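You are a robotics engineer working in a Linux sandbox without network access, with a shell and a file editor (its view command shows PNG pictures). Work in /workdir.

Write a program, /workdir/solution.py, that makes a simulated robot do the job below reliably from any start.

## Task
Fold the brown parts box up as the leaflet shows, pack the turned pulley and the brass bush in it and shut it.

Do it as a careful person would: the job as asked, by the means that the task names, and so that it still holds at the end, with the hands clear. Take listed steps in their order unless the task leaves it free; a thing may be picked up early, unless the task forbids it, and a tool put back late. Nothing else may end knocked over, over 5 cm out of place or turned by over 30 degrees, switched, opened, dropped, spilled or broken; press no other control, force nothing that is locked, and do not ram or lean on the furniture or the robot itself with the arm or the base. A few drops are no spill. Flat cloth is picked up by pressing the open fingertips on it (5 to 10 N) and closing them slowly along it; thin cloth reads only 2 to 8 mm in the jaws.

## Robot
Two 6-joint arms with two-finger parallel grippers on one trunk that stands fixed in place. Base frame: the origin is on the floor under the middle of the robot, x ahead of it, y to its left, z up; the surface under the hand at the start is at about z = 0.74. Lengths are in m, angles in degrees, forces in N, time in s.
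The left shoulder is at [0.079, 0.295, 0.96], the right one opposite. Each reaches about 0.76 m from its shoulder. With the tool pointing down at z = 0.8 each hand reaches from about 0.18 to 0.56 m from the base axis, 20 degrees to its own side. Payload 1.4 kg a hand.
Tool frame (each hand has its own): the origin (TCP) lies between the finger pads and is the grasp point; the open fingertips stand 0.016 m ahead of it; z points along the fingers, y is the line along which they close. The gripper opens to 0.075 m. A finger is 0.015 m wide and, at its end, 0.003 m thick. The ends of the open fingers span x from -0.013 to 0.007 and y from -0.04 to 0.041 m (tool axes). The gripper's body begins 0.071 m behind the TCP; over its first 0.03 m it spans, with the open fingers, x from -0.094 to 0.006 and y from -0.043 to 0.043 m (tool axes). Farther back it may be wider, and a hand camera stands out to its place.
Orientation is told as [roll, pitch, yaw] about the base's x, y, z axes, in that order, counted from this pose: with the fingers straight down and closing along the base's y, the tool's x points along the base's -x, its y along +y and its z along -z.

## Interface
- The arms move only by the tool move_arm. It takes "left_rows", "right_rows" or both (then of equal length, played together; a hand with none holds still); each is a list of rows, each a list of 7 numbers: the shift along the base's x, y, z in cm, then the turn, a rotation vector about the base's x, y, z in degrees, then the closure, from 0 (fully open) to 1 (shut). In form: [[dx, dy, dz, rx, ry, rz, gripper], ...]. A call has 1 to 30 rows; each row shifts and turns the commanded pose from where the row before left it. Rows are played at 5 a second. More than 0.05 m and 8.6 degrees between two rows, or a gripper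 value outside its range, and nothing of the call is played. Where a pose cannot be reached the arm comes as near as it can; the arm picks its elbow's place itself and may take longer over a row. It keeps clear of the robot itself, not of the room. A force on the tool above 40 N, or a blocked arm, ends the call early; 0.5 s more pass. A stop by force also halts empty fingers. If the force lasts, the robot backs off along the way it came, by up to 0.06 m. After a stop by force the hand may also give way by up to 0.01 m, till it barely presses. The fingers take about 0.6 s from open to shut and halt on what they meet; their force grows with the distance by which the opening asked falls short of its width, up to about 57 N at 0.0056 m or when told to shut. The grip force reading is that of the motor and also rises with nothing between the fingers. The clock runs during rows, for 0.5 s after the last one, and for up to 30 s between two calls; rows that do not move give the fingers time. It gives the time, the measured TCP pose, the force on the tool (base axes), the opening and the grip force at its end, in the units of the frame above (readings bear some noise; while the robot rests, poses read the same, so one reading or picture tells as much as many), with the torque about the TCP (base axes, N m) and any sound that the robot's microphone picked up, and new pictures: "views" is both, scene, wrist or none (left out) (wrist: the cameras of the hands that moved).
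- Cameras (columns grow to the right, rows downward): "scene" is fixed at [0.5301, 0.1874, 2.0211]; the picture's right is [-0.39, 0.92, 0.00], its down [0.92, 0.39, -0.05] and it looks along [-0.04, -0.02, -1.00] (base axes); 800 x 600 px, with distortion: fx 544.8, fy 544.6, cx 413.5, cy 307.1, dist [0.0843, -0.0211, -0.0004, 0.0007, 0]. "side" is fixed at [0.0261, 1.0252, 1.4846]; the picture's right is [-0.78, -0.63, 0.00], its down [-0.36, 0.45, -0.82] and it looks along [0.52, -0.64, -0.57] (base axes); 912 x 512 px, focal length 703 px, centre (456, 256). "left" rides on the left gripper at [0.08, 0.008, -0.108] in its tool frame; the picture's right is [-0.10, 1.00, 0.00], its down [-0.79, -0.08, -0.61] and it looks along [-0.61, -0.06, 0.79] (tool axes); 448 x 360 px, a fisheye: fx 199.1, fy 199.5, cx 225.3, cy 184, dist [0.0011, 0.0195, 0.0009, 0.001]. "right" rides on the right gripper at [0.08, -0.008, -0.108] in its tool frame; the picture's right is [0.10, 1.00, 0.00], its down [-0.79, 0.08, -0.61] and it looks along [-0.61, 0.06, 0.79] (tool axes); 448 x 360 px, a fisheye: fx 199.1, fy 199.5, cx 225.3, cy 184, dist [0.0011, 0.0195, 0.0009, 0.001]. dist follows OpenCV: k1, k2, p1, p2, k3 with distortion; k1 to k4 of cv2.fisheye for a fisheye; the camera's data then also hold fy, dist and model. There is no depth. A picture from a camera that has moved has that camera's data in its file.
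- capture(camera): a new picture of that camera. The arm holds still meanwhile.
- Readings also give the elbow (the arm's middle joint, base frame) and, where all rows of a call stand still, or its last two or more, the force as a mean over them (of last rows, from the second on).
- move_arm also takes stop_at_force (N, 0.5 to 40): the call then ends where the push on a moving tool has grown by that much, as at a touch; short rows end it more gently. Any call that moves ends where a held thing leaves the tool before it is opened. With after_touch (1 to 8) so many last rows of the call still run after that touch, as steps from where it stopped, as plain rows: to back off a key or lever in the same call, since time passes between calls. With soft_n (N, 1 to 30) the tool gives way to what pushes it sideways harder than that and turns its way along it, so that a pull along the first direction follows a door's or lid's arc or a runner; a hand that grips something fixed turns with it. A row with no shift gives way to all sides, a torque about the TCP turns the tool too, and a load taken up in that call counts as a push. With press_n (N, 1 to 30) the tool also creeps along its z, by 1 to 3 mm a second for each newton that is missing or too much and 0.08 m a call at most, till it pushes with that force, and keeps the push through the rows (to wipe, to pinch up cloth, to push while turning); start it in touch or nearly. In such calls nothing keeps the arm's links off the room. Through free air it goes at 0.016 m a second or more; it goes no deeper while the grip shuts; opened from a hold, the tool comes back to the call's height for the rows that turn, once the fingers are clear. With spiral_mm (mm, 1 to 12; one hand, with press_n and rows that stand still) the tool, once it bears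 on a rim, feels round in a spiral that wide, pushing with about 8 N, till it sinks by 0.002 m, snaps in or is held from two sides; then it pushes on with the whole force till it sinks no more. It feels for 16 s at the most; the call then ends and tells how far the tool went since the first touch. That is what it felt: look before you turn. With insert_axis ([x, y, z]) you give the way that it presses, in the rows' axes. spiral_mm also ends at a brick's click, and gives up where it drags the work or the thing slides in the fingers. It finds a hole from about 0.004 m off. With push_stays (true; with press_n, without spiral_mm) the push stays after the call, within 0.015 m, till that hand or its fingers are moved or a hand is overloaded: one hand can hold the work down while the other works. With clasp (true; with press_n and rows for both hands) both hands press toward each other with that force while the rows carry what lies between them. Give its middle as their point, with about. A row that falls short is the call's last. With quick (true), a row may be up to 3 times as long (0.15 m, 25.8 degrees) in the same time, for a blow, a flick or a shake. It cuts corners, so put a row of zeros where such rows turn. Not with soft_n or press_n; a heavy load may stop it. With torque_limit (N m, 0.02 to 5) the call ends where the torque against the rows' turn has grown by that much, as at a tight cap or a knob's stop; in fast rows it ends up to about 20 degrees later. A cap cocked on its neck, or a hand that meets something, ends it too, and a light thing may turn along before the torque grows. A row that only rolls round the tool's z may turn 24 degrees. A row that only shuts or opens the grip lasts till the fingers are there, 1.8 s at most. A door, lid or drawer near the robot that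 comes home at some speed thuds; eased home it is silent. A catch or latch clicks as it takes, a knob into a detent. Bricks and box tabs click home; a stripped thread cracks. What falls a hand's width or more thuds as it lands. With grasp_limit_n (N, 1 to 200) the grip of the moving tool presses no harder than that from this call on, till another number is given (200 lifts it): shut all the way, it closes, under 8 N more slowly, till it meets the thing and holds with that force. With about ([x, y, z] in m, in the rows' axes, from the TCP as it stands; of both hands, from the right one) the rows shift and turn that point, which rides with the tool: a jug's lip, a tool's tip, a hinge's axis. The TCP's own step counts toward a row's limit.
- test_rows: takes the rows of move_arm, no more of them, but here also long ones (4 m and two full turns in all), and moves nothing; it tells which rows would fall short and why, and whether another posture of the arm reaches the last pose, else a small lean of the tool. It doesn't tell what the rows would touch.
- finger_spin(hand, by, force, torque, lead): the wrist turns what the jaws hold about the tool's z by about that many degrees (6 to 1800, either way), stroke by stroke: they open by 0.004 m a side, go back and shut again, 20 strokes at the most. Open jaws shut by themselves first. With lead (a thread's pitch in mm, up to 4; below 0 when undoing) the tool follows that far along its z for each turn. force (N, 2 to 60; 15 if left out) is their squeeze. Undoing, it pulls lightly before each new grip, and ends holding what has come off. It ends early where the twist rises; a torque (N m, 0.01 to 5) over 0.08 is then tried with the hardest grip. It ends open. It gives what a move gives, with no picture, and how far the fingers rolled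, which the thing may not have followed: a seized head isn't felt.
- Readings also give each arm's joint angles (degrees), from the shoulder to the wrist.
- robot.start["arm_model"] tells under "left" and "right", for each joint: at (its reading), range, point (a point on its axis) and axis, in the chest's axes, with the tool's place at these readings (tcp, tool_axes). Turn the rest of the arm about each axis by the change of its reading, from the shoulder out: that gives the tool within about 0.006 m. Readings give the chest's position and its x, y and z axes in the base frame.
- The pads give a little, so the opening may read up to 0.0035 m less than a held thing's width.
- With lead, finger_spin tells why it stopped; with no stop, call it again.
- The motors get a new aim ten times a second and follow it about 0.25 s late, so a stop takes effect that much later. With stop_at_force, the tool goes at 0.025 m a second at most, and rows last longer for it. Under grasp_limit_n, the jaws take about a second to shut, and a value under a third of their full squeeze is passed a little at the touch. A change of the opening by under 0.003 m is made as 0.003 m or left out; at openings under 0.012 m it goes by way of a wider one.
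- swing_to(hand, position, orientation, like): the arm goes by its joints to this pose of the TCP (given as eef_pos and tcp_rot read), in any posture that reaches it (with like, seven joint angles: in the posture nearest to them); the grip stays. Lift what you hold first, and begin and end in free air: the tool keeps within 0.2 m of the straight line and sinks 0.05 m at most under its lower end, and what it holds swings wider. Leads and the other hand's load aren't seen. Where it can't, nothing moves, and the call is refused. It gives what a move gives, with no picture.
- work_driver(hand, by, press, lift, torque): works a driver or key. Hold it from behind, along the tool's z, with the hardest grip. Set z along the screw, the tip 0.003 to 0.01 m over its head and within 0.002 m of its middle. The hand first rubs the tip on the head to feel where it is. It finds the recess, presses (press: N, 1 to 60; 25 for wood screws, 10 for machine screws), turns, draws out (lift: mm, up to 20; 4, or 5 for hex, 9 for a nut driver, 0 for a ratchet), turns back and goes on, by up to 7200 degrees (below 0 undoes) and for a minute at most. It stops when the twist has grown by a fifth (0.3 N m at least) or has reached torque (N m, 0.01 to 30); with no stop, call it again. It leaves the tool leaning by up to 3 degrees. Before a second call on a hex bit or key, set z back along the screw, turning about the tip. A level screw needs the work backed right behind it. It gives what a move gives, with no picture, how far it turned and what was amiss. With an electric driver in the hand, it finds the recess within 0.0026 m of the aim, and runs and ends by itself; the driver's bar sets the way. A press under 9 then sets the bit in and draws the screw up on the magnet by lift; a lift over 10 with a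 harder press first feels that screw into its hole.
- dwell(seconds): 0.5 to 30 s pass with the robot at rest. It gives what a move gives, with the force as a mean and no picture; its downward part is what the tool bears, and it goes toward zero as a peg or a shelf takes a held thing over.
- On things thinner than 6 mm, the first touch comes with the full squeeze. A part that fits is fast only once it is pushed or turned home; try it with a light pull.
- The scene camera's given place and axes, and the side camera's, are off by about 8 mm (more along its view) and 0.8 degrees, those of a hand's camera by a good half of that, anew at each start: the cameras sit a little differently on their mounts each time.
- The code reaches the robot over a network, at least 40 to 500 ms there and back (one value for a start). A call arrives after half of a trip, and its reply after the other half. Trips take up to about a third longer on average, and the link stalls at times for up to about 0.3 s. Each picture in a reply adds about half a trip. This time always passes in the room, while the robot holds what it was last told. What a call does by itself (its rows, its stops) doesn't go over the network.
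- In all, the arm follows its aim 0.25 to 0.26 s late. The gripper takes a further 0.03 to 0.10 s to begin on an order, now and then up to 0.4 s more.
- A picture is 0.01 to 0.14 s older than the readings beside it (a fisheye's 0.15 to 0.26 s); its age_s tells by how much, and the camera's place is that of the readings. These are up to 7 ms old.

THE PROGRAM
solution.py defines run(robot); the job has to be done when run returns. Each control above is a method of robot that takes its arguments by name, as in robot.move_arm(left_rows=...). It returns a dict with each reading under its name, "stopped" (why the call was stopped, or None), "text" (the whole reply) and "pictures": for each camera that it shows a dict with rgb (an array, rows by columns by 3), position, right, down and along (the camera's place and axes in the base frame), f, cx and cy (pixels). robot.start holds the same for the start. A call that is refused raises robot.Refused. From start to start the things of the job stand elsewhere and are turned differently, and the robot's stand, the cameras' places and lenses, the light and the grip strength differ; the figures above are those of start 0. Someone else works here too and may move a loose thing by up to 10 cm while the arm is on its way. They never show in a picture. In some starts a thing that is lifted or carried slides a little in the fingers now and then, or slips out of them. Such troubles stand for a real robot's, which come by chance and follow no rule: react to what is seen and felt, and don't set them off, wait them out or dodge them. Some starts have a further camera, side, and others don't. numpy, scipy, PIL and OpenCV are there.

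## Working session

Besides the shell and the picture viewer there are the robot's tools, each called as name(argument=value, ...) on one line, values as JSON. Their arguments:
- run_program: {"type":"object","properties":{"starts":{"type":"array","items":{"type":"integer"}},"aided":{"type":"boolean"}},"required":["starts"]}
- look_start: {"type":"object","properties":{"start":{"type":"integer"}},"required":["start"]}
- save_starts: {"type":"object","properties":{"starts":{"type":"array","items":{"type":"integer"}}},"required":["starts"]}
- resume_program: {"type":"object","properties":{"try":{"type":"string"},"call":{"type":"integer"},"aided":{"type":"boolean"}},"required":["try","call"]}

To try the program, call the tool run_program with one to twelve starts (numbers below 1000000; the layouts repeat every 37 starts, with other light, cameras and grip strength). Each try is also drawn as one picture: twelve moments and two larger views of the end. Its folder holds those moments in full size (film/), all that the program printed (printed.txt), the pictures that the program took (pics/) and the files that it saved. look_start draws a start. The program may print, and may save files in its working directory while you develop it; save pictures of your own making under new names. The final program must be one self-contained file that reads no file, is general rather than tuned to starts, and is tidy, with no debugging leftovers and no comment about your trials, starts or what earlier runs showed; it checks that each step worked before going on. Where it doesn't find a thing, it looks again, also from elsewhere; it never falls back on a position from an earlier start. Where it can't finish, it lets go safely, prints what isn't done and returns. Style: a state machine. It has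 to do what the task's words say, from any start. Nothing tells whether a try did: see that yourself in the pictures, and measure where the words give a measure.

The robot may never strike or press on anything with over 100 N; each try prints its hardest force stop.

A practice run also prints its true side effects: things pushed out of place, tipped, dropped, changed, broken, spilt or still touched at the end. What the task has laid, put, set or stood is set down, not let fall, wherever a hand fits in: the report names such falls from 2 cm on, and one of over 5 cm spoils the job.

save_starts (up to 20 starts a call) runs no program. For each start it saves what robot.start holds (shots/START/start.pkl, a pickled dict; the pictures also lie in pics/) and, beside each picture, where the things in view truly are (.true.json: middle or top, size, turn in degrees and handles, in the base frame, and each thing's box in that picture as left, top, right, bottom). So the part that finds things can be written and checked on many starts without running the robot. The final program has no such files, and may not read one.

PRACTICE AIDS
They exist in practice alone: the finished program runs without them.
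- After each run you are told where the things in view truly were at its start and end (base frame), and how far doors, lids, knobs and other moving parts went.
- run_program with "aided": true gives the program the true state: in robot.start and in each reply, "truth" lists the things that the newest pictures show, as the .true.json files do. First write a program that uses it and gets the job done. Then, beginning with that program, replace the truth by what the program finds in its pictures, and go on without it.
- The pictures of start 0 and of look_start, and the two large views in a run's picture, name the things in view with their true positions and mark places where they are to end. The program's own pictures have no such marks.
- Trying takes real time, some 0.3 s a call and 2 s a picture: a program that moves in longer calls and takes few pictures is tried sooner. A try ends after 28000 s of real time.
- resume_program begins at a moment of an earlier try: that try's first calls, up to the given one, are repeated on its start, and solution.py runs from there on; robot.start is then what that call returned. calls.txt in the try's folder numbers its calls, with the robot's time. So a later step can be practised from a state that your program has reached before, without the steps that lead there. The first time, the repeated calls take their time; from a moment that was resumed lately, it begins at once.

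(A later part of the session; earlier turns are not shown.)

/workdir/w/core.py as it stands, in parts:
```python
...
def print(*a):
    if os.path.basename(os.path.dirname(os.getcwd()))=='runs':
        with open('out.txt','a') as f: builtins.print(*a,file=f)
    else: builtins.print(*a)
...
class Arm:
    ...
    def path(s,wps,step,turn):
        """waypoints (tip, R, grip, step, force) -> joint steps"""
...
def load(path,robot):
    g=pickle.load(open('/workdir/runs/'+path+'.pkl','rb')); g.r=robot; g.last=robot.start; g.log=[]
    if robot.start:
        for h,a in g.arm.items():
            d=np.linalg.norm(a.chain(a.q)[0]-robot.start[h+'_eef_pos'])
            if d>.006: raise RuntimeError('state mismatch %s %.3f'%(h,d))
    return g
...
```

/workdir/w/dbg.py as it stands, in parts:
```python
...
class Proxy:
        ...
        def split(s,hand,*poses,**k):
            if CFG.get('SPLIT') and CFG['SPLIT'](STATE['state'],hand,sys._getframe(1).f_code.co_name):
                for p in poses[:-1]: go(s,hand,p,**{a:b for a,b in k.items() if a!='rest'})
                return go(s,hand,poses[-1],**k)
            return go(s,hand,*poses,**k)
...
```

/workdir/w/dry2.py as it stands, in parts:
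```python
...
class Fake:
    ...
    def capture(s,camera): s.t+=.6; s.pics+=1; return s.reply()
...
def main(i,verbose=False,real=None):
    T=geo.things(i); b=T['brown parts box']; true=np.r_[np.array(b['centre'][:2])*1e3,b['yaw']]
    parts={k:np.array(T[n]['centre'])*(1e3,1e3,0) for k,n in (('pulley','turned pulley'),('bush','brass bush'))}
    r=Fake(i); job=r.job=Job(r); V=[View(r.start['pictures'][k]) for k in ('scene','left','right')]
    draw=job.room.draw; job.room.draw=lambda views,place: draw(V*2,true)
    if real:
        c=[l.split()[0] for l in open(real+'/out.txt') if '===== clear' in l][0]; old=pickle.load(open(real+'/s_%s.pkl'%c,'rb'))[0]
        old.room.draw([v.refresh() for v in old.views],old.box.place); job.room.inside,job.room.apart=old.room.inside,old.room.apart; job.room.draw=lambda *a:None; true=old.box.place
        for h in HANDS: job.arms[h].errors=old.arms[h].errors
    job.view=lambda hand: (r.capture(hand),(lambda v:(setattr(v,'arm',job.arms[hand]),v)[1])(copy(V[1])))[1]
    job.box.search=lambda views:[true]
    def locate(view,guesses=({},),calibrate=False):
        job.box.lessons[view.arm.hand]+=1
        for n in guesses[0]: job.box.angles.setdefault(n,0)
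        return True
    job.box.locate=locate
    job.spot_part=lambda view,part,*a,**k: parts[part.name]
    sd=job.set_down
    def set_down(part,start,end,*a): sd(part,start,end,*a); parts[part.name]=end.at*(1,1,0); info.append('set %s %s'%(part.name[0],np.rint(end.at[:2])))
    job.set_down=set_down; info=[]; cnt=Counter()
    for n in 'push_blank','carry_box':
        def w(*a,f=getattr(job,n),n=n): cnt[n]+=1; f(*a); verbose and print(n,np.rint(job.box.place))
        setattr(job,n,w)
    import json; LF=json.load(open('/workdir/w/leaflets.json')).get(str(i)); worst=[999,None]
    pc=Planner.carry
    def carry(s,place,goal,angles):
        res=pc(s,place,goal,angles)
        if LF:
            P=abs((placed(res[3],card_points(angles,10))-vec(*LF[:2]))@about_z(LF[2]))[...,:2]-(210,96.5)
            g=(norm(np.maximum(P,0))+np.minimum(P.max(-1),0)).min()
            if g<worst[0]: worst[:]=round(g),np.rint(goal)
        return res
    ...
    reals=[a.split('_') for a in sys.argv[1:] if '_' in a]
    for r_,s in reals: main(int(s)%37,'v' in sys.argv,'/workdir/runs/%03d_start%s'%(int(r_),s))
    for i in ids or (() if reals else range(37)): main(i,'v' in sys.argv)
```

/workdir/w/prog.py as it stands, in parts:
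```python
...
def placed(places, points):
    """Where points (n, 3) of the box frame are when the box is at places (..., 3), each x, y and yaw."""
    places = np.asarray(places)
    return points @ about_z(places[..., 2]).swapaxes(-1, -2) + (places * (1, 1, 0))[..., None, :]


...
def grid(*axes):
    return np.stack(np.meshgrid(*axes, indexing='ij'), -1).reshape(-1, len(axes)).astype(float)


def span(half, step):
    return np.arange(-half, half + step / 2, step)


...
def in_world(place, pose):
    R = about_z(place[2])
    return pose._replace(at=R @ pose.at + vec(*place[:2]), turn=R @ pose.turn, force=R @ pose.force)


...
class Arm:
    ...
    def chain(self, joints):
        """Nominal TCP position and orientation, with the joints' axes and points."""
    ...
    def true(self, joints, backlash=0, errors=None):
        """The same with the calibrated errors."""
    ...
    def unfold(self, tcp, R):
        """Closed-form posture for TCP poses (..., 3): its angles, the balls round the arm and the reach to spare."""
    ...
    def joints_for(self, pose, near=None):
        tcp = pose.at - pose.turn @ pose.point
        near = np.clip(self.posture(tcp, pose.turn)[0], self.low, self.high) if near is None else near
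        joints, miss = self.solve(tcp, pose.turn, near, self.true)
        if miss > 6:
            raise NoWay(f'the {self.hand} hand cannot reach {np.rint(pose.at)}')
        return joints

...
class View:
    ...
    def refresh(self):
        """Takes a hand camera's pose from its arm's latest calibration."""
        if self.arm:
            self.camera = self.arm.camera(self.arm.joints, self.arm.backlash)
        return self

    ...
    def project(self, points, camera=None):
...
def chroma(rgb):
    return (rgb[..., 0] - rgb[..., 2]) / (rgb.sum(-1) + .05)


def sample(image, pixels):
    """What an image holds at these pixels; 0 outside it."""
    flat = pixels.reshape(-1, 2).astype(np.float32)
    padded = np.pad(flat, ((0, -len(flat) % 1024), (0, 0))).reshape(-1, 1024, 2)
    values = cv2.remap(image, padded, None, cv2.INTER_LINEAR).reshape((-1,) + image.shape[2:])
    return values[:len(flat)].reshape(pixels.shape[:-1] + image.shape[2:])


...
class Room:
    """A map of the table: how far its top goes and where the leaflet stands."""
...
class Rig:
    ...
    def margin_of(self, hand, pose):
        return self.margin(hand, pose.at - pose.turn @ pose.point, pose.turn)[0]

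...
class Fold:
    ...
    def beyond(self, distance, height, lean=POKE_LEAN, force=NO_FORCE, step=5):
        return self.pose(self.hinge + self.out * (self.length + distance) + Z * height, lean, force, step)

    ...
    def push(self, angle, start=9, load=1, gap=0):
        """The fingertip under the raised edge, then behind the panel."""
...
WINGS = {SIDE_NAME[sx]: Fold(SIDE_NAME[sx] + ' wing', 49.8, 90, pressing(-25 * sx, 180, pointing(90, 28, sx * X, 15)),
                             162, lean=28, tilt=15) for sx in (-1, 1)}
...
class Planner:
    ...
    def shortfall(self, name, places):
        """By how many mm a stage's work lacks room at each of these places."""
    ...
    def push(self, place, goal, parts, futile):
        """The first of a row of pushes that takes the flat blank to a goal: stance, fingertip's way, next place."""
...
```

```bash
cd /workdir && cat > w/t31.py <<'E'
import sys,pickle; sys.path.insert(0,'/workdir/w')
import prog,numpy as np
from prog import *
np.set_printoptions(precision=1,suppress=True,linewidth=170)
job=pickle.load(open(sys.argv[1],'rb'))[0]
f=WINGS['left']; arm=job.arms['left']; print(job.box.place, arm.low, arm.high, arm.errors[:9], arm.errors[21:])
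print({k:(np.rint(v),job.planner.shortfall(k,v[None])) for k,v in job.planner.places.items() if k=='wings'})
for n,p in [('b10',f.beyond(10,0)),('b9',f.beyond(9,7,f.lean)),('b7',f.beyond(7,0,f.lean,-3*Z)),*[(a,f.push(a)) for a in (9,20,40,70,100,130,162)]]:
    w=in_world(job.box.place,p); j=arm.joints_for(w); tcp=w.at-w.turn@w.point
    print(n,j,'spare %.0f'%arm.unfold(tcp,w.turn)[2],'margin %.0f'%job.rig.margin_of('left',w), 'nominal spare %.0f'%arm.unfold(*arm.chain(j)[:2])[2])
E
python3 w/t31.py runs/128_start3877/s_367.pkl; python3 w/t31.py $(ls runs/128_start3848/s_*.pkl | sort -t_ -k3 -n | tail -1) | head -3; cat src/e_rig.py
```

```text
[287.6   1.3 -98.8] [-148.  -88.    2.  -88.    2. -118.] [173. 118. 175.  88. 178. 118.] [-1.1  0.4 -0.2 -1.6 -0.3  1.   0.   0.   0.5] [ 0.4 -1.   0.8  1.3 -0.3  0.2  0.7]
{'wings': (array([ 285.,    0., -100.]), array([1.5]))}
b10 [21.7 68.6 48.7 62.4 80.8 11. ] spare 23 margin 23 nominal spare 23
b9 [15.2 65.9 55.7 57.2 61.8  5.1] spare 33 margin 24 nominal spare 34
b7 [15.5 66.6 55.9 56.1 61.8  5.4] spare 33 margin 23 nominal spare 34
9 [16.7 66.6 55.6 55.7 61.9  6.8] spare 33 margin 33 nominal spare 34
20 [16.9 65.7 55.2 56.9 61.9  7. ] spare 32 margin 32 nominal spare 33
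40 [17.8 64.5 54.1 58.7 61.9  8. ] spare 30 margin 30 nominal spare 31
70 [20.4 56.  67.1 45.4 63.5 10.8] spare 54 margin 54 nominal spare 55
100 [23.1 49.2 79.9 31.  65.8 13.3] spare 82 margin 71 nominal spare 83
130 [25.2 50.5 78.9 29.7 66.5 15.4] spare 80 margin 80 nominal spare 81
162 [26.8 52.9 78.4 27.2 67.1 17. ] spare 79 margin 79 nominal spare 80
[357.3 -56.5  -0.3] [-148.  -88.    2.  -88.    2. -118.] [173. 118. 175.  88. 178. 118.] [-1.  -0.2 -0.3 -0.6 -1.2  0.4  0.   0.   0.4] [ 0.2 -0.2  0.7 -0.4 -1.4 -0.2  0.4]
{'wings': (array([285.,   0., -90.]), array([1.5]))}
# ---------------------------------------------------------------- moving

def raised(pose, height, **changes):
    return pose._replace(at=pose.at + height * Z, force=NO_FORCE, **changes)


def shifted(pose, *shift):
    return pose._replace(at=pose.at + shift)


def azimuth(arm, at):
    return atan2(at[..., 1] - arm.root[1], at[..., 0] - arm.root[0])


def outward(arm, at, tilt=0, spin=0, lean=0, opening=None):
    """A world pose in which the hand faces away from its shoulder, or is spun or leant from there."""
    heading = azimuth(arm, at)
    ahead, aside = about_z(heading).T[:2]
    turn = rotation(cross(ahead, Z) * tilt) @ pointing(heading + spin, lean, aside)
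    return Pose(at, turn, opening)


class Rig:
    """Plays the moves of both arms and finds free ways for them."""

    def __init__(self, robot, room):
        self.robot, self.room = robot, room
        self.arms = {hand: Arm(hand, robot.start) for hand in HANDS}
        self.carrying, self.heard, self.slack = False, '', set()
        self.clutter = np.empty((0, 3))

    def take(self, reply):
        for arm in self.arms.values():
            arm.read(reply)
        self.heard += ''.join(line for line in reply['text'].splitlines() if line.startswith('heard'))
        if reply.get('stopped'):
            self.slack = set(HANDS)
            for arm in self.arms.values():
                arm.forget_command()
        return reply

    def play(self, hand, steps, rest=0, resumes=4, **options):
        """Sends steps as rows. A hand whose command a stop has reset takes up its last aim again."""
        arm, steps = self.arms[hand], steps + steps[-1:] * rest
        hands, self.slack = self.slack | {hand}, set()
        rows, origins = {name: [] for name in hands}, []
        for number, step in enumerate(steps):
            moves = {name: self.arms[name].row(step if name == hand else self.arms[name].aim) for name in hands}
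            parts = int(max(max(norm(move[:3]) / 4.9, norm(move[3:]) / 8.5) for move in moves.values())) + 1
            origins += [number] * parts
            for name, move in moves.items():
                grip = float(np.clip(1 - self.arms[name].aim.opening / FULL_OPENING, 0, 1))
                rows[name] += [[*map(float, move / parts), grip]] * parts
        for first in range(0, len(origins), 30):
            chunk = {name + '_rows': rows[name][first:first + 30] for name in hands}
            reply = self.take(self.robot.move_arm(**chunk, views='none', **options))
            if reply['stopped']:
                nearest = min(origins[first:first + 30], key=lambda number: norm(steps[number].joints - arm.joints))
                arm.aim = steps[nearest]
                if 'held thing' in reply['stopped'] and self.carrying:
                    raise Setback('the part slipped out of the fingers')
                if 'held thing' not in reply['stopped'] or not resumes:
                    raise Setback(reply['stopped'])
                return self.play(hand, steps[nearest:], 0, resumes - 1, **options)
            if 'out of reach' in reply['text']:
                self.resync(hand)
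                raise NoWay(f'the {hand} arm fell short')

    def resync(self, hand):
        """Makes the robot's command and this program's record of it agree again, if need be a little farther out."""
        arm = self.arms[hand]
        for shift in (0, 0, 0), (15, 0, 5), (30, 0, 20), (0, 0, 40):
            position, R = arm.reading[0] + shift, arm.reading[1]
            S = R @ DOWN
            angles = atan2(S[2, 1], S[2, 2]), atan2(-S[2, 0], np.hypot(*S[:2, 0])), atan2(S[1, 0], S[0, 0])
            arm.command, arm.heading_on = (position, R), np.zeros(6)
            arm.aim = arm.aim._replace(joints=arm.solve(position, R, arm.joints, arm.chain)[0], force=NO_FORCE)
            with suppress(self.robot.Refused):
                return self.take(self.robot.swing_to(hand=hand, position=((position + TABLE_TOP) / 1e3).tolist(),
                                                     orientation=list(map(float, angles))))
        arm.aim = arm.aim._replace(joints=arm.joints)
        arm.forget_command()

    def move(self, hand, poses, rest=0, **options):
        self.play(hand, self.arms[hand].steps(poses), rest, **options)

    def wait(self, seconds):
        self.take(self.robot.dwell(seconds=seconds))

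    def picture(self, camera):
        return self.robot.capture(camera=camera)['pictures'][camera]

    def margin(self, hand, tcp, R):
        """How many mm TCP poses are from the arm's limits, the trunk and the leaflet; and the balls round the arm."""
        _, balls, margin = self.arms[hand].posture(tcp, R)
        return np.minimum(margin, self.room.gap(balls) - 10), balls

    def margin_of(self, hand, pose):
        return self.margin(hand, pose.at - pose.turn @ pose.point, pose.turn)[0]

    def partner_balls(self, hand):
        partner = self.arms[other(hand)]
        return partner.unfold(*partner.command)[1]

    def apart(self, hand, pose):
        balls = self.margin(hand, pose.at - pose.turn @ pose.point, pose.turn)[1]
        return gap_between(balls, self.partner_balls(hand))

    def clearance(self, hand, way):
        """The least distance to the other arm, the room and the clutter at each of these joint angles."""
        tcp, R = map(np.array, zip(*(self.arms[hand].true(joints)[:2] for joints in way)))
        margin, balls = self.margin(hand, tcp, R)
        apart = gap_between(balls, self.partner_balls(hand)) - 10
        tips = np.stack([tcp + R @ (TIP + (0, y, 0)) for y in (-38, 0, 38)], 1)
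        lowest = np.concatenate([tips, balls[:, 1:9], balls[:, 10:12]], 1)
        floor = lowest[..., 2].min(1) - 10
        if len(self.clutter):
            floor = np.minimum(floor, norm(lowest[:, :, None] - self.clutter).min((1, 2)) - 15)
        return np.minimum(np.minimum(margin + 10, apart), floor)

    def fly(self, hand, pose, rest=0):
        """Goes to a world pose in free air: up, across by the joints, and down."""
        arm = self.arms[hand]
        start, end = arm.aim.joints, arm.joints_for(pose)
        enough = min(25, *self.clearance(hand, [start, end]) - 4)
        best = -np.inf, None
        for vias in self.detours(arm, arm.aimed(pose.point), pose, start, end):
            stops = [start, *vias, end]
            way = [a + (b - a) * part for a, b in zip(stops, stops[1:]) if abs(b - a).max() > .01
                   for part in np.linspace(0, 1, int(abs(b - a).max() / 6) + 2)[1:]] or [end]
            best = max(best, (self.clearance(hand, way).min(), way), key=lambda entry: entry[0])
            if best[0] >= enough:
                break
        if best[0] < min(enough, 5):
            raise NoWay(f'the {hand} hand finds no free way')
        openings = [arm.aim.opening] * (len(best[1]) // 3) + [arm.aim.opening if pose.opening is None else pose.opening]
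        self.play(hand, [Step(joints, openings[min(k, len(openings) - 1)], NO_FORCE, pose.point)
                         for k, joints in enumerate(best[1])], rest)

    def detours(self, arm, here, there, start, end):
        """Lists of joint angles to pass on the way, the shortest first."""
        def joints(pose, near=None):
            margin = arm.posture(pose.at - pose.turn @ pose.point, pose.turn)[2]
            return [arm.joints_for(pose, near)] if margin > 0 else []

        yield []
        spin = np.eye(6)[5] * (end[5] - start[5])
        for height in 110, 170, 240, 310:
            up, down = (joints(raised(pose, max(0, height - pose.at[2])), near) or [near]
                        for pose, near in ((here, start), (there, end)))
            yield from (up + down, up + [up[0] + spin] + down, up + [down[0] - spin] + down)
            for x, share in product((270, 340), (.5, 1, 0)):
                at = vec(x, here.at[1] + share * (there.at[1] - here.at[1]), height + 30)
                yield up + joints(outward(arm, at, 10)) + down

    def park(self, hand):
        """Takes a hand to its own side, as far from the work as the leaflet allows."""
        def merit(pose):
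            away = norm((self.clutter - pose.at)[:, :2]).min(initial=200)
            return min(self.margin_of(hand, pose), 40) + .15 * away - .05 * pose.at[2] - .02 * abs(pose.at[1])

        side = 1 if hand == 'left' else -1
        self.fly(hand, max((outward(self.arms[hand], vec(x, side * y, z), opening=0) for z in (170, 290)
                            for x, y in ((290, 300), (250, 350), (240, 420), (200, 490))), key=merit))

Traceback (most recent call last):
  File "/workdir/w/t31.py", line 9, in <module>
    w=in_world(job.box.place,p); j=arm.joints_for(w); tcp=w.at-w.turn@w.point
                                   ~~~~~~~~~~~~~~^^^
  File "/workdir/w/prog.py", line 361, in joints_for
    raise NoWay(f'the {self.hand} hand cannot reach {np.rint(pose.at)}')
prog.NoWay: the left hand cannot reach [212. 135.   0.]
```

```bash
cd /workdir && cat > w/cfg.py <<'E'
TRACE=['poke','fold_over'];PEEK=['poke','fold_over'];GO=('wings',);PEEKGO=();CAM='scene';MAXSET=0;ROT=1
RESUME='/workdir/runs/128_start3877/s_360.pkl';STOP='flap'
def patch(dbg):
    import prog,sys
    go=prog.Job.go
    def g(s,hand,*poses,**k):
        if sys._getframe(1).f_code.co_name=='fold_over' and len(poses)==2:
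            for p in poses:
                go(s,hand,p,rest=2)
                dbg.log('TEXT',dbg.STATE['reply']['text'][:900].replace('\n',' | '))
                a=s.arms[hand]; dbg.log('J',a.joints-a.aim.joints)
                s.rig.robot.capture(camera='side'); s.rig.robot.capture(camera='left'); s.rig.robot.capture(camera='right')
            raise SystemError('stop')
        return go(s,hand,*poses,**k)
    prog.Job.go=g
E
./build
```

```text
(no output)
```

resume_program(try="128_start3877", call=360, aided=true)

```text
start 3877: the program ran to its end; ended at 877 s after 26 calls; force stops 0; side effects: pk box lid is still touched; pk box leaflet is still touched; picture: runs/130_start3877/film.png
truly, at the start (base frame, m): brown parts box middle [0.38, -0.04, 0.741], turned -109.0 degrees; turned pulley middle [0.439, -0.313, 0.748], turned -30.0 degrees; brown parts box inside top [0.381, -0.04, 0.743], turned -109.0 degrees; brass bush middle [0.318, -0.257, 0.749], turned 129.0 degrees; brown parts box wall top middle [0.264, 0.001, 0.741], turned to -0.0 degrees (shut 90.0, open 0.0); brown parts box front wall middle [0.294, -0.01, 0.741], turned to -0.0 degrees (shut 90.0, open 0.0); brown parts box inner wall middle [0.234, 0.012, 0.741], turned to -0.0 degrees (shut 90.0, open 0.0); brown parts box left front ear middle [0.337, 0.103, 0.741], turned to -0.0 degrees (shut 90.0, open 0.0); brown parts box right front ear middle [0.257, -0.124, 0.741], turned to -0.0 degrees (shut 90.0, open 0.0); brown parts box left side middle [0.42, 0.074, 0.741], turned to -0.0 degrees (shut 90.0, open 0.0); brown parts box right side middle [0.34, -0.154, 0.741], turned to -0.0 degrees (shut 90.0, open 0.0); brown parts box back wall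 middle [0.466, -0.07, 0.741], turned to -0.0 degrees (shut 90.0, open 0.0); brown parts box left back ear middle [0.502, 0.045, 0.741], turned to 0.0 degrees (shut 90.0, open 0.0); brown parts box right back ear middle [0.423, -0.182, 0.741], turned to 0.0 degrees (shut 90.0, open 0.0); brown parts box right lid wing middle [0.513, -0.201, 0.741], turned to 0.0 degrees (shut 90.0, open 0.0); brown parts box lid middle [0.546, -0.098, 0.741], turned to -0.0 degrees (shut 90.0, open 0.0)
truly, at the end (base frame, m): brown parts box middle [0.272, -0.003, 0.742], turned -100.0 degrees; turned pulley middle [0.439, -0.313, 0.748], turned -30.0 degrees; brown parts box inside top [0.274, -0.003, 0.743], turned -100.0 degrees; brass bush middle [0.299, -0.381, 0.749], turned 77.0 degrees; brown parts box lid middle [0.446, -0.035, 0.741], turned to 0.1 degrees (shut 90.0, open 0.0); brown parts box left lid wing middle [0.468, 0.071, 0.744], turned to 6.9 degrees (shut 90.0, open 0.0); brown parts box right lid wing middle [0.429, -0.141, 0.742], turned to 0.3 degrees (shut 90.0, open 0.0); brown parts box back wall middle [0.362, -0.019, 0.741], turned to -0.1 degrees (shut 90.0, open 0.0); brown parts box lid flap middle [0.525, -0.049, 0.741], turned to 0.1 degrees (shut 90.0, open 0.0); brown parts box right back ear middle [0.32, -0.075, 0.771], turned to 87.3 degrees (shut 90.0, open 0.0); brown parts box left back ear middle [0.342, 0.048, 0.771], turned to 87.6 degrees (shut 90.0, open 0.0); brown parts box right side middle [0.256, -0.093, 0.771], turned to 89.8 degrees (shut 90.0, open 0.0); brown parts box left side middle [0.289, 0.087, 0.771], turned to 89.7 degrees (shut 90.0, open 0.0); brown parts box inner wall middle [0.219, 0.007, 0.772], turned to 99.2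 degrees (shut 90.0, open 0.0); brown parts box front wall middle [0.212, 0.008, 0.771], turned to 89.6 degrees (shut 90.0, open 0.0); brown parts box wall top middle [0.215, 0.007, 0.8], turned to 80.0 degrees (shut 90.0, open 0.0)
truly, parts that move: brown parts box wall top turns from 90 (shut) to 0 (open) degrees: -0 at the start, -0 to 80 on the way, 80 at the end; brown parts box front wall turns from 90 (shut) to 0 (open) degrees: -0 at the start, -0 to 89.6 on the way, 89.6 at the end; brown parts box inner wall turns from 90 (shut) to 0 (open) degrees: -0 at the start, -0 to 99.2 on the way, 99.2 at the end; brown parts box left front ear turns from 90 (shut) to 0 (open) degrees: -0 at the start, -0 to 89.6 on the way, 89.6 at the end; brown parts box right front ear turns from 90 (shut) to 0 (open) degrees: -0 at the start, -0 to -0 on the way, -0 at the end; brown parts box left side turns from 90 (shut) to 0 (open) degrees: -0 at the start, -0 to 89.7 on the way, 89.7 at the end; brown parts box right side turns from 90 (shut) to 0 (open) degrees: -0 at the start, -0 to 89.8 on the way, 89.8 at the end; brown parts box back wall turns from 90 (shut) to 0 (open) degrees: -0 at the start, -0.1 to -0 on the way, -0.1 at the end
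~~~~~~~~~~~~^^^^^^^^^^^^
  File "/workdir/w/dbg.py", line 71, in g
    res=f(self,*a,**k)
  File "/workdir/w/prog.py", line 1590, in fold_over
    self.go(hand, fold.beyond(9, 7, fold.lean, step=10), fold.beyond(7, 0, fold.lean, -3 * Z), rest=1)
    ~~~~~~~^^^^^^^^^^^^^^^^^^^^^^^^^^^^^^^^^^^^^^^^^^^^^^^^^^^^^^^^^^^^^^^^^^^^^^^^^^^^^^^^^^^^^^^^^^^
  File "<string>", line 13, in g
SystemError: stop
```

```bash
cd /workdir && ls runs/130_start3877/pics/*.png | tail -8; python3 - <<'E'
import cv2,glob,numpy as np
P=sorted(glob.glob('/workdir/runs/130_start3877/pics/*.png'))[-3:]
ims=[cv2.imread(p) for p in P]
ims=[cv2.resize(i,(int(i.shape[1]*512/i.shape[0]),512)) for i in ims]
cv2.imwrite('/tmp/v.png',np.hstack(ims))
E
cat w/leaflets.json | cut -c1-1500; cat w/leaf.py
```

```text
runs/130_start3877/pics/415_left.png
runs/130_start3877/pics/427_scene.png
runs/130_start3877/pics/429_side.png
runs/130_start3877/pics/430_left.png
runs/130_start3877/pics/431_right.png
runs/130_start3877/pics/433_side.png
runs/130_start3877/pics/434_left.png
runs/130_start3877/pics/435_right.png
{"35": [628.0, 592.0, -94.0], "32": [598.0, 380.0, -85.0], "29": [524.0, 401.0, -104.0], "21": [718.0, 593.0, -91.0], "18": [701.0, 481.0, -84.0], "15": [580.0, 574.0, -102.0], "12": [701.0, 555.0, -97.0], "3": [674.0, 495.0, -90.0], "2": [676.0, 612.0, -89.0], "36": [755.0, 485.0, -92.0], "33": [694.0, 599.0, -99.0], "30": [655.0, 449.0, -79.0], "28": [672.0, 637.0, -92.0], "27": [593.0, 540.0, -74.0], "25": [725.0, 558.0, -97.0], "23": [744.0, 441.0, -86.0], "20": [707.0, 488.0, -99.0], "17": [652.0, 522.0, -108.0], "16": [726.0, 414.0, -89.0], "11": [820.0, 455.0, -88.0], "8": [729.0, 530.0, -88.0], "7": [688.0, 537.0, -95.0], "4": [630.0, 581.0, -97.0], "34": [281.0, 675.0, -47.0], "22": [730.0, 467.0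, -94.0], "14": [194.0, 751.0, -41.0], "24": [524.0, 603.0, -104.0], "31": [705.0, 495.0, -96.0], "5": [626.0, 488.0, -104.0], "1": [646.0, 473.0, -85.0]}
import sys,pickle,glob; sys.path.insert(0,'/workdir/w')
import dbg,prog
for d in sys.argv[1:]:
    last=None; out=[]
    for p in sorted(glob.glob(d+'/v*.pkl')):
        t=(pickle.load(open(p,'rb')).get('truth') or {}).get('leaflet')
        if t:
            now=(*[round(v*1e3) for v in t['centre']],t['yaw'])
            if now!=last: out.append((prev if last else '',p[-8:-4],now)); last=now
            prev=p[-8:-4]
    if len(out)!=1: print(d,out)
```

View /tmp/v.png

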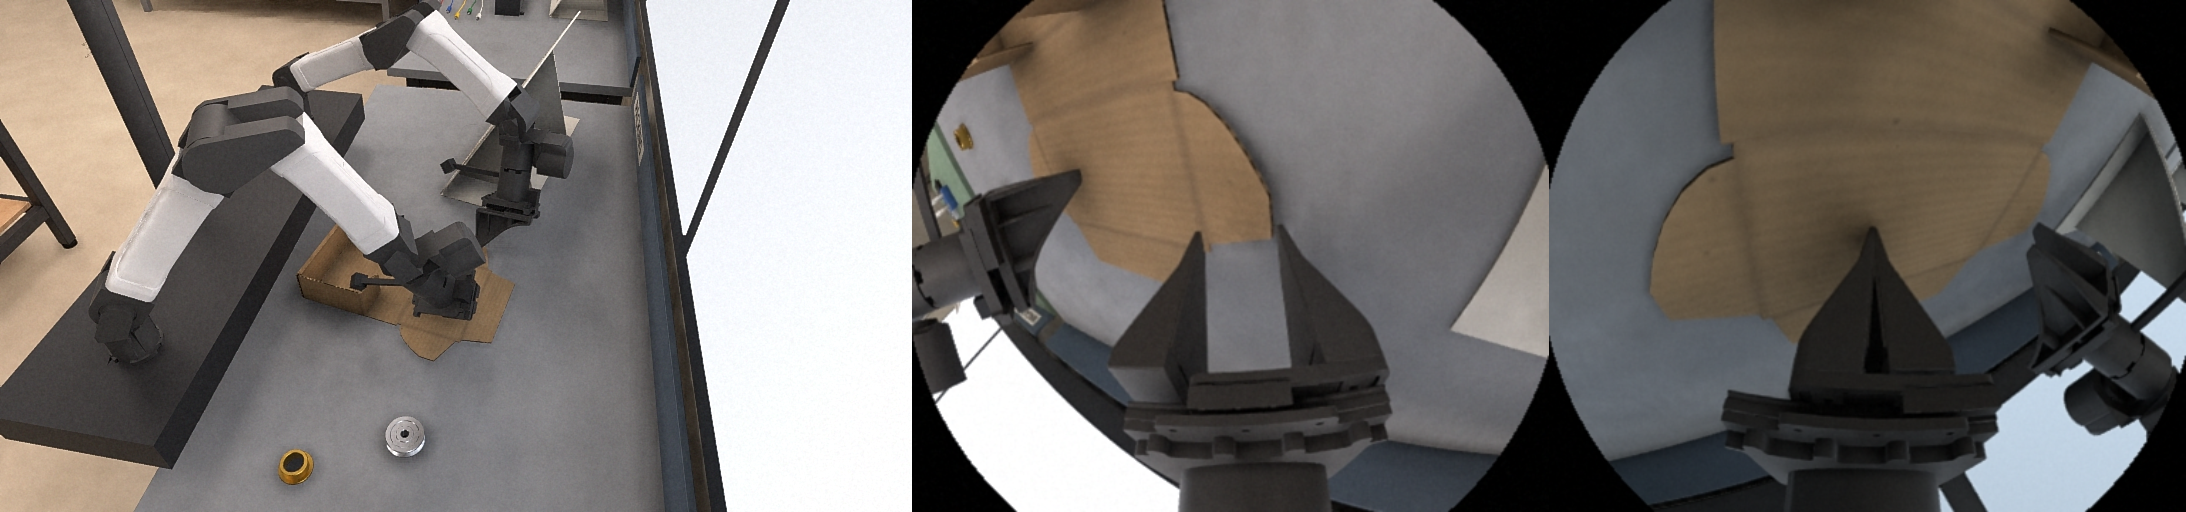

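```bash
cd /workdir && python3 w/leaf.py runs/128_* runs/123_* runs/119_* runs/115_*; python3 - <<'E'
import json,glob
for p in sorted(glob.glob('/workdir/shots/29/pics/*.true.json')+glob.glob('/workdir/shots/32/pics/*.true.json')):
    T=json.load(open(p)); T=T if isinstance(T,list) else T.get('things',T)
    for t in T:
        if 'leaflet' in t['name']: print(p,t)
E
ls -d runs/*_start* | awk -F start '{ if ($2%37==29 || $2%37==32) print }' | tr '\n' ' '
```

```text
runs/128_start3848 []
runs/128_start3857 []
runs/128_start3861 []
runs/128_start3877 [('', 'v001', (524, 401, 873, -104.0)), ('v024', 'v057', (526, 414, 873, -104.0)), ('v067', 'v100', (522, 439, 873, -108.0))]
runs/123_start3811 []
runs/123_start3820 []
runs/123_start3846 []
runs/123_start3847 []
runs/119_start3787 []
runs/119_start3793 []
runs/115_start3747 []
runs/115_start3750 []
runs/115_start3767 []
/workdir/shots/29/pics/000_left.true.json {'name': 'leaflet', 'centre': [0.524, 0.401, 0.873], 'size': [0.42, 0.193, 0.265], 'yaw': -104.0, 'tilt': 0, 'foot_top_z': [0.74, 1.005], 'box': [97, 149, 371, 325]}
/workdir/shots/29/pics/000_right.true.json {'name': 'leaflet', 'centre': [0.524, 0.401, 0.873], 'size': [0.42, 0.193, 0.265], 'yaw': -104.0, 'tilt': 0, 'foot_top_z': [0.74, 1.005], 'box': [358, 138, 459, 291]}
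/workdir/shots/29/pics/000_scene.true.json {'name': 'leaflet', 'centre': [0.524, 0.401, 0.873], 'size': [0.42, 0.193, 0.265], 'yaw': -104.0, 'tilt': 0, 'foot_top_z': [0.74, 1.005], 'box': [49, 259, 293, 387]}
/workdir/shots/29/pics/000_side.true.json {'name': 'leaflet', 'centre': [0.524, 0.401, 0.873], 'size': [0.42, 0.193, 0.265], 'yaw': -104.0, 'tilt': 0, 'foot_top_z': [0.74, 1.005], 'box': [431, 12, 573, 223]}
runs/089_start29 runs/091_start29 runs/091_start32 runs/095_start29 runs/097_start29 runs/112_start3729 runs/112_start3732 runs/113_start3729 runs/115_start3766 runs/115_start3769 runs/128_start3877 runs/128_start3880 runs/129_start3877 runs/130_start3877 
```

```bash
cd /workdir && cat > w/t32.py <<'E'
import sys,pickle,glob,json; sys.path.insert(0,'/workdir/w')
import prog,dbg,numpy as np
from prog import *
LF=json.load(open('/workdir/w/leaflets.json'))
ims=[]
for D in sys.argv[1:]:
    D=glob.glob('/workdir/runs/%03d_start%s'%(int(D.split('_')[0]),D.split('_')[1]))[0]
    c=[l.split()[0] for l in open(D+'/out.txt') if '===== clear' in l][0]; job=pickle.load(open(D+'/s_%s.pkl'%c,'rb'))[0]
    lay=int(D.split('start')[1])%37; L=np.array(LF[str(lay)]); S=4
    im=np.zeros(Room.SHAPE+(3,),np.uint8); im[...,1]=(job.room.inside>0)*70; im[...,2]=(job.room.apart==0)*255
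    im=cv2.resize(im,None,fx=S,fy=S,interpolation=cv2.INTER_NEAREST)
    px=lambda P: np.rint(((P[:,:2]-Room.CORNER)/10+.5)*S)[:,::-1].astype(np.int32)
    cv2.polylines(im,[px(placed(L,np.array([(210,96,0),(-210,96,0),(-210,-96,0),(210,-96,0.)])))],True,(255,255,0))
    cv2.putText(im,D[-14:],(5,15),0,.5,(255,255,255)); ims.append(im[:,250:])
ims+=[ims[0]*0]*(-len(ims)%4)
cv2.imwrite('/tmp/v.png',np.vstack([np.hstack(ims[k:k+4]) for k in range(0,len(ims),4)]))
E
python3 w/t32.py 128_3877 115_3766 128_3880 115_3769 128_3853 128_3849 128_3871 128_3850; python3 - <<'E'
import cv2,numpy as np
a=cv2.imread('/workdir/shots/29/pics/000_side.png')[0:260,380:640]; b=cv2.imread('/workdir/shots/29/pics/000_scene.png')[220:420,20:330]; c=cv2.imread('/workdir/shots/29/pics/000_left.png')
ims=[cv2.resize(i,(int(i.shape[1]*500/i.shape[0]),500),interpolation=cv2.INTER_CUBIC) for i in (a,b,c)]
cv2.imwrite('/tmp/v2.png',np.hstack(ims))
E
```

```text
(no output)
```

View /tmp/v.png

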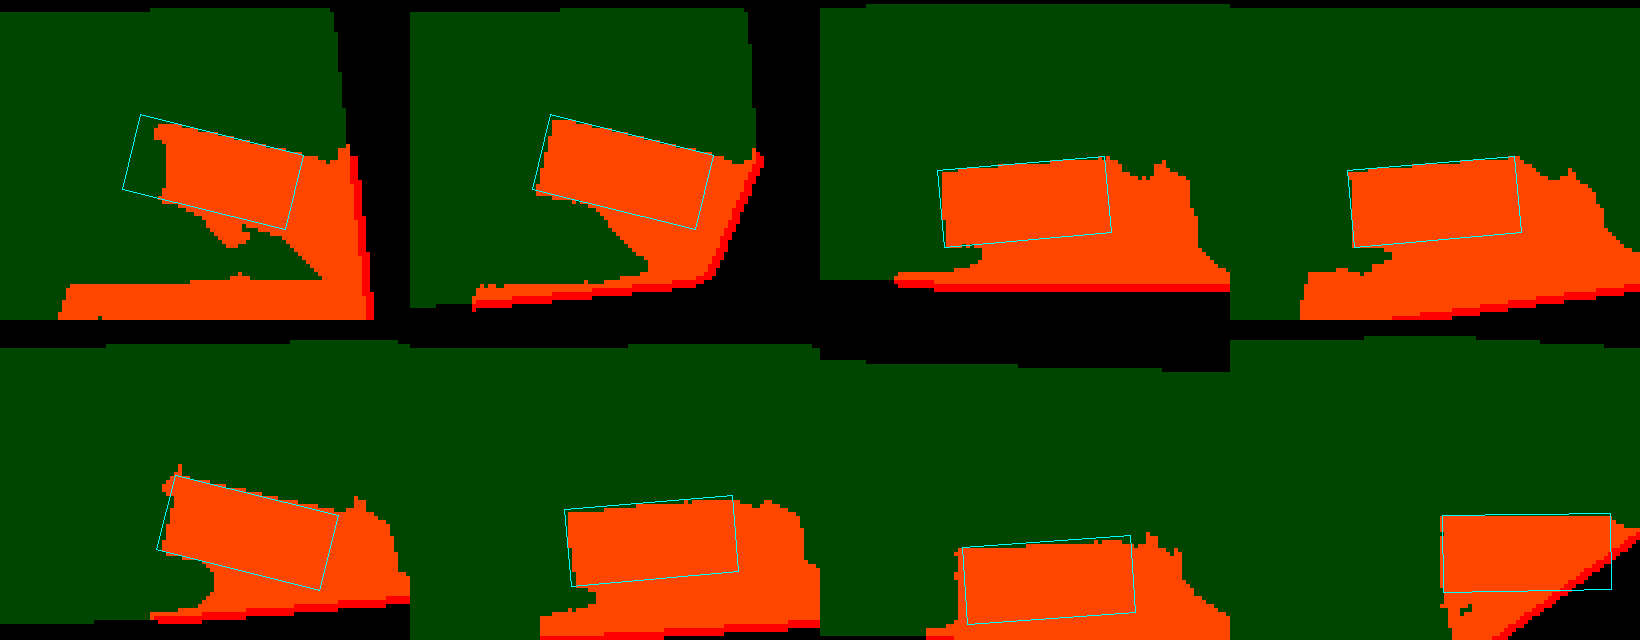

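View /tmp/v2.png

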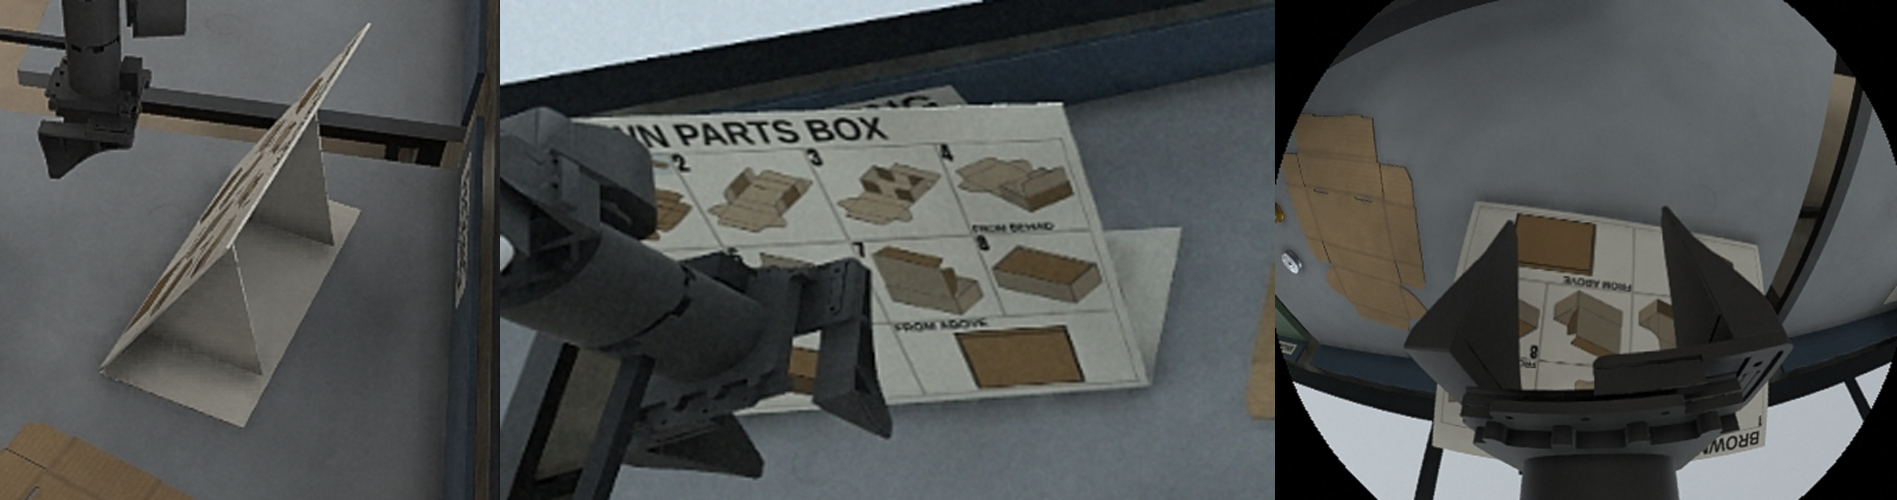

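```bash
cd /workdir && cat src/c_view.py | sed -n 1,75p; cat > w/t33.py <<'E'
import sys,pickle,glob,json; sys.path.insert(0,'/workdir/w')
import prog,dbg,numpy as np
from prog import *
LF=json.load(open('/workdir/w/leaflets.json'))
D=sys.argv[1]
D=glob.glob('/workdir/runs/%03d_start%s'%(int(D.split('_')[0]),D.split('_')[1]))[0]
c=[l.split()[0] for l in open(D+'/out.txt') if '===== clear' in l][0]; job=pickle.load(open(D+'/s_%s.pkl'%c,'rb'))[0]
lay=int(D.split('start')[1])%37; L=np.array(LF[str(lay)]); S=4; room=job.room; ims=[]
for view in job.views:
    view.refresh()
    colours = sample(view.rgb, view.project(room.cells[:, None] + grid(span(3, 3), span(3, 3), [0])))
    light, green = colours.mean(2), colours[..., 1] / (colours.sum(2) + .01) - 1 / 3
    grey = (abs(chroma(colours).mean(1)) < .03) & (abs(green.mean(1)) < .015) & (np.ptp(light, axis=1) < .2)
    grey &= (light.mean(1) > .62) & (light.mean(1) < 1.3)
    bare=cv2.morphologyEx(grey.reshape(room.SHAPE).astype(np.uint8), cv2.MORPH_OPEN, cv2.getStructuringElement(cv2.MORPH_ELLIPSE,(5,5)))
    paper= ((light.max(1) > 1.05) & (chroma(colours).min(1) < .1) & ~grey).reshape(room.SHAPE)
    im=np.clip(colours.mean(1).reshape(room.SHAPE+(3,))[...,::-1]*140,0,255).astype(np.uint8)
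    im=cv2.resize(im,None,fx=S,fy=S,interpolation=cv2.INTER_NEAREST)
    for m,col in (bare,(0,255,0)),(paper,(0,0,255)):
        for i,j in np.argwhere(m): im[i*S+1:i*S+2,j*S+1:j*S+3]=col
    px=lambda P: np.rint(((P[:,:2]-Room.CORNER)/10+.5)*S)[:,::-1].astype(np.int32)
    cv2.polylines(im,[px(placed(L,np.array([(210,96,0),(-210,96,0),(-210,-96,0),(210,-96,0.)])))],True,(255,255,0))
    ims.append(im[:,260:600])
ims+=[ims[0]*0]*(-len(ims)%5)
cv2.imwrite('/tmp/v.png',np.vstack([np.hstack(ims[k:k+5]) for k in range(0,len(ims),5)]))
E
python3 w/t33.py 128_3877
```

```text
# ---------------------------------------------------------------- pictures

class View:
    """A picture, balanced so that the table top is grey of brightness 1, and where it was taken from."""

    BROWN, DARK = .125, .55
    AHEAD = grid(np.arange(200, 720, 8), np.arange(-380, 560, 8), [0])

    def __init__(self, picture, arm=None, table=AHEAD):
        self.lens, self.arm = picture, copy(arm)
        self.fisheye = picture.get('model') == 'fisheye'
        self.camera = stated_camera(picture)
        self.refresh()
        self.rgb = picture['rgb'].astype(np.float32)
        self.rgb /= self.white(table, arm.table_colours if arm else [])
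        self.light = self.rgb.mean(2)
        self.chroma = chroma(self.rgb)
        self.brown = (self.chroma > self.BROWN) & (self.light > .2)
        self.votes = np.where(self.brown, 1, np.where(self.light > self.DARK, -1, 0)).astype(np.float32)

    def refresh(self):
        """Takes a hand camera's pose from its arm's latest calibration."""
        if self.arm:
            self.camera = self.arm.camera(self.arm.joints, self.arm.backlash)
        return self

    def white(self, table, earlier):
        """The table's colour in this picture, or in the camera's earlier ones where little of it shows."""
        earlier.append(self.table_colour(table))
        usual = np.median(earlier, 0)
        change = np.log(earlier[-1] / usual)
        return earlier[-1] if len(earlier) < 3 or (np.ptp(change) < .07 and abs(change.mean()) < .3) else usual

    def table_colour(self, table):
        pixels = self.project(table)
        colours = sample(self.rgb, pixels)
        beyond_fingers = pixels[:, 1] < self.lens['cy'] - 25 if self.fisheye else True
        lit = colours.mean(1) > 25
        colours = colours[lit & beyond_fingers if np.sum(lit & beyond_fingers) > 200 else lit]
        if len(colours) < 30:
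            return np.full(3, 110, np.float32)
        colours = colours[chroma(colours) < np.percentile(chroma(colours), 15) + .05]
        level = np.log(colours.mean(1))
        steps = np.linspace(*np.percentile(level, [30, 95]), 20)
        usual = steps[np.argmax((abs(level - steps[:, None]) < .15).sum(1))]
        return np.median(colours[abs(level - usual) < .15], 0)

    def project(self, points, camera=None):
        position, R = camera or self.camera
        x, y, z = np.moveaxis((points - position) @ R, -1, 0)
        k = self.lens.get('dist')
        if self.fisheye:
            r = np.hypot(x, y) + 1e-9
            angle = np.arctan2(r, z)
            a2 = angle * angle
            scale = angle * (1 + a2 * (k[0] + a2 * (k[1] + a2 * (k[2] + a2 * k[3])))) / r
            u, v = x * scale, y * scale
        else:
            u, v = x / np.maximum(z, 1), y / np.maximum(z, 1)
            if k is not None:
                r2 = np.minimum(u * u + v * v, 1.5)
                scale = 1 + r2 * (k[0] + r2 * (k[1] + r2 * k[4]))
                u, v = (u * scale + 2 * k[2] * u * v + k[3] * (r2 + 2 * u * u),
                        v * scale + 2 * k[3] * u * v + k[2] * (r2 + 2 * v * v))
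        f = self.lens['f']
        return np.clip(np.stack([f * u + self.lens['cx'], self.lens.get('fy', f) * v + self.lens['cy']], -1), -3e3, 3e3)


def chroma(rgb):
    return (rgb[..., 0] - rgb[..., 2]) / (rgb.sum(-1) + .05)


def sample(image, pixels):
    """What an image holds at these pixels; 0 outside it."""
    flat = pixels.reshape(-1, 2).astype(np.float32)
```

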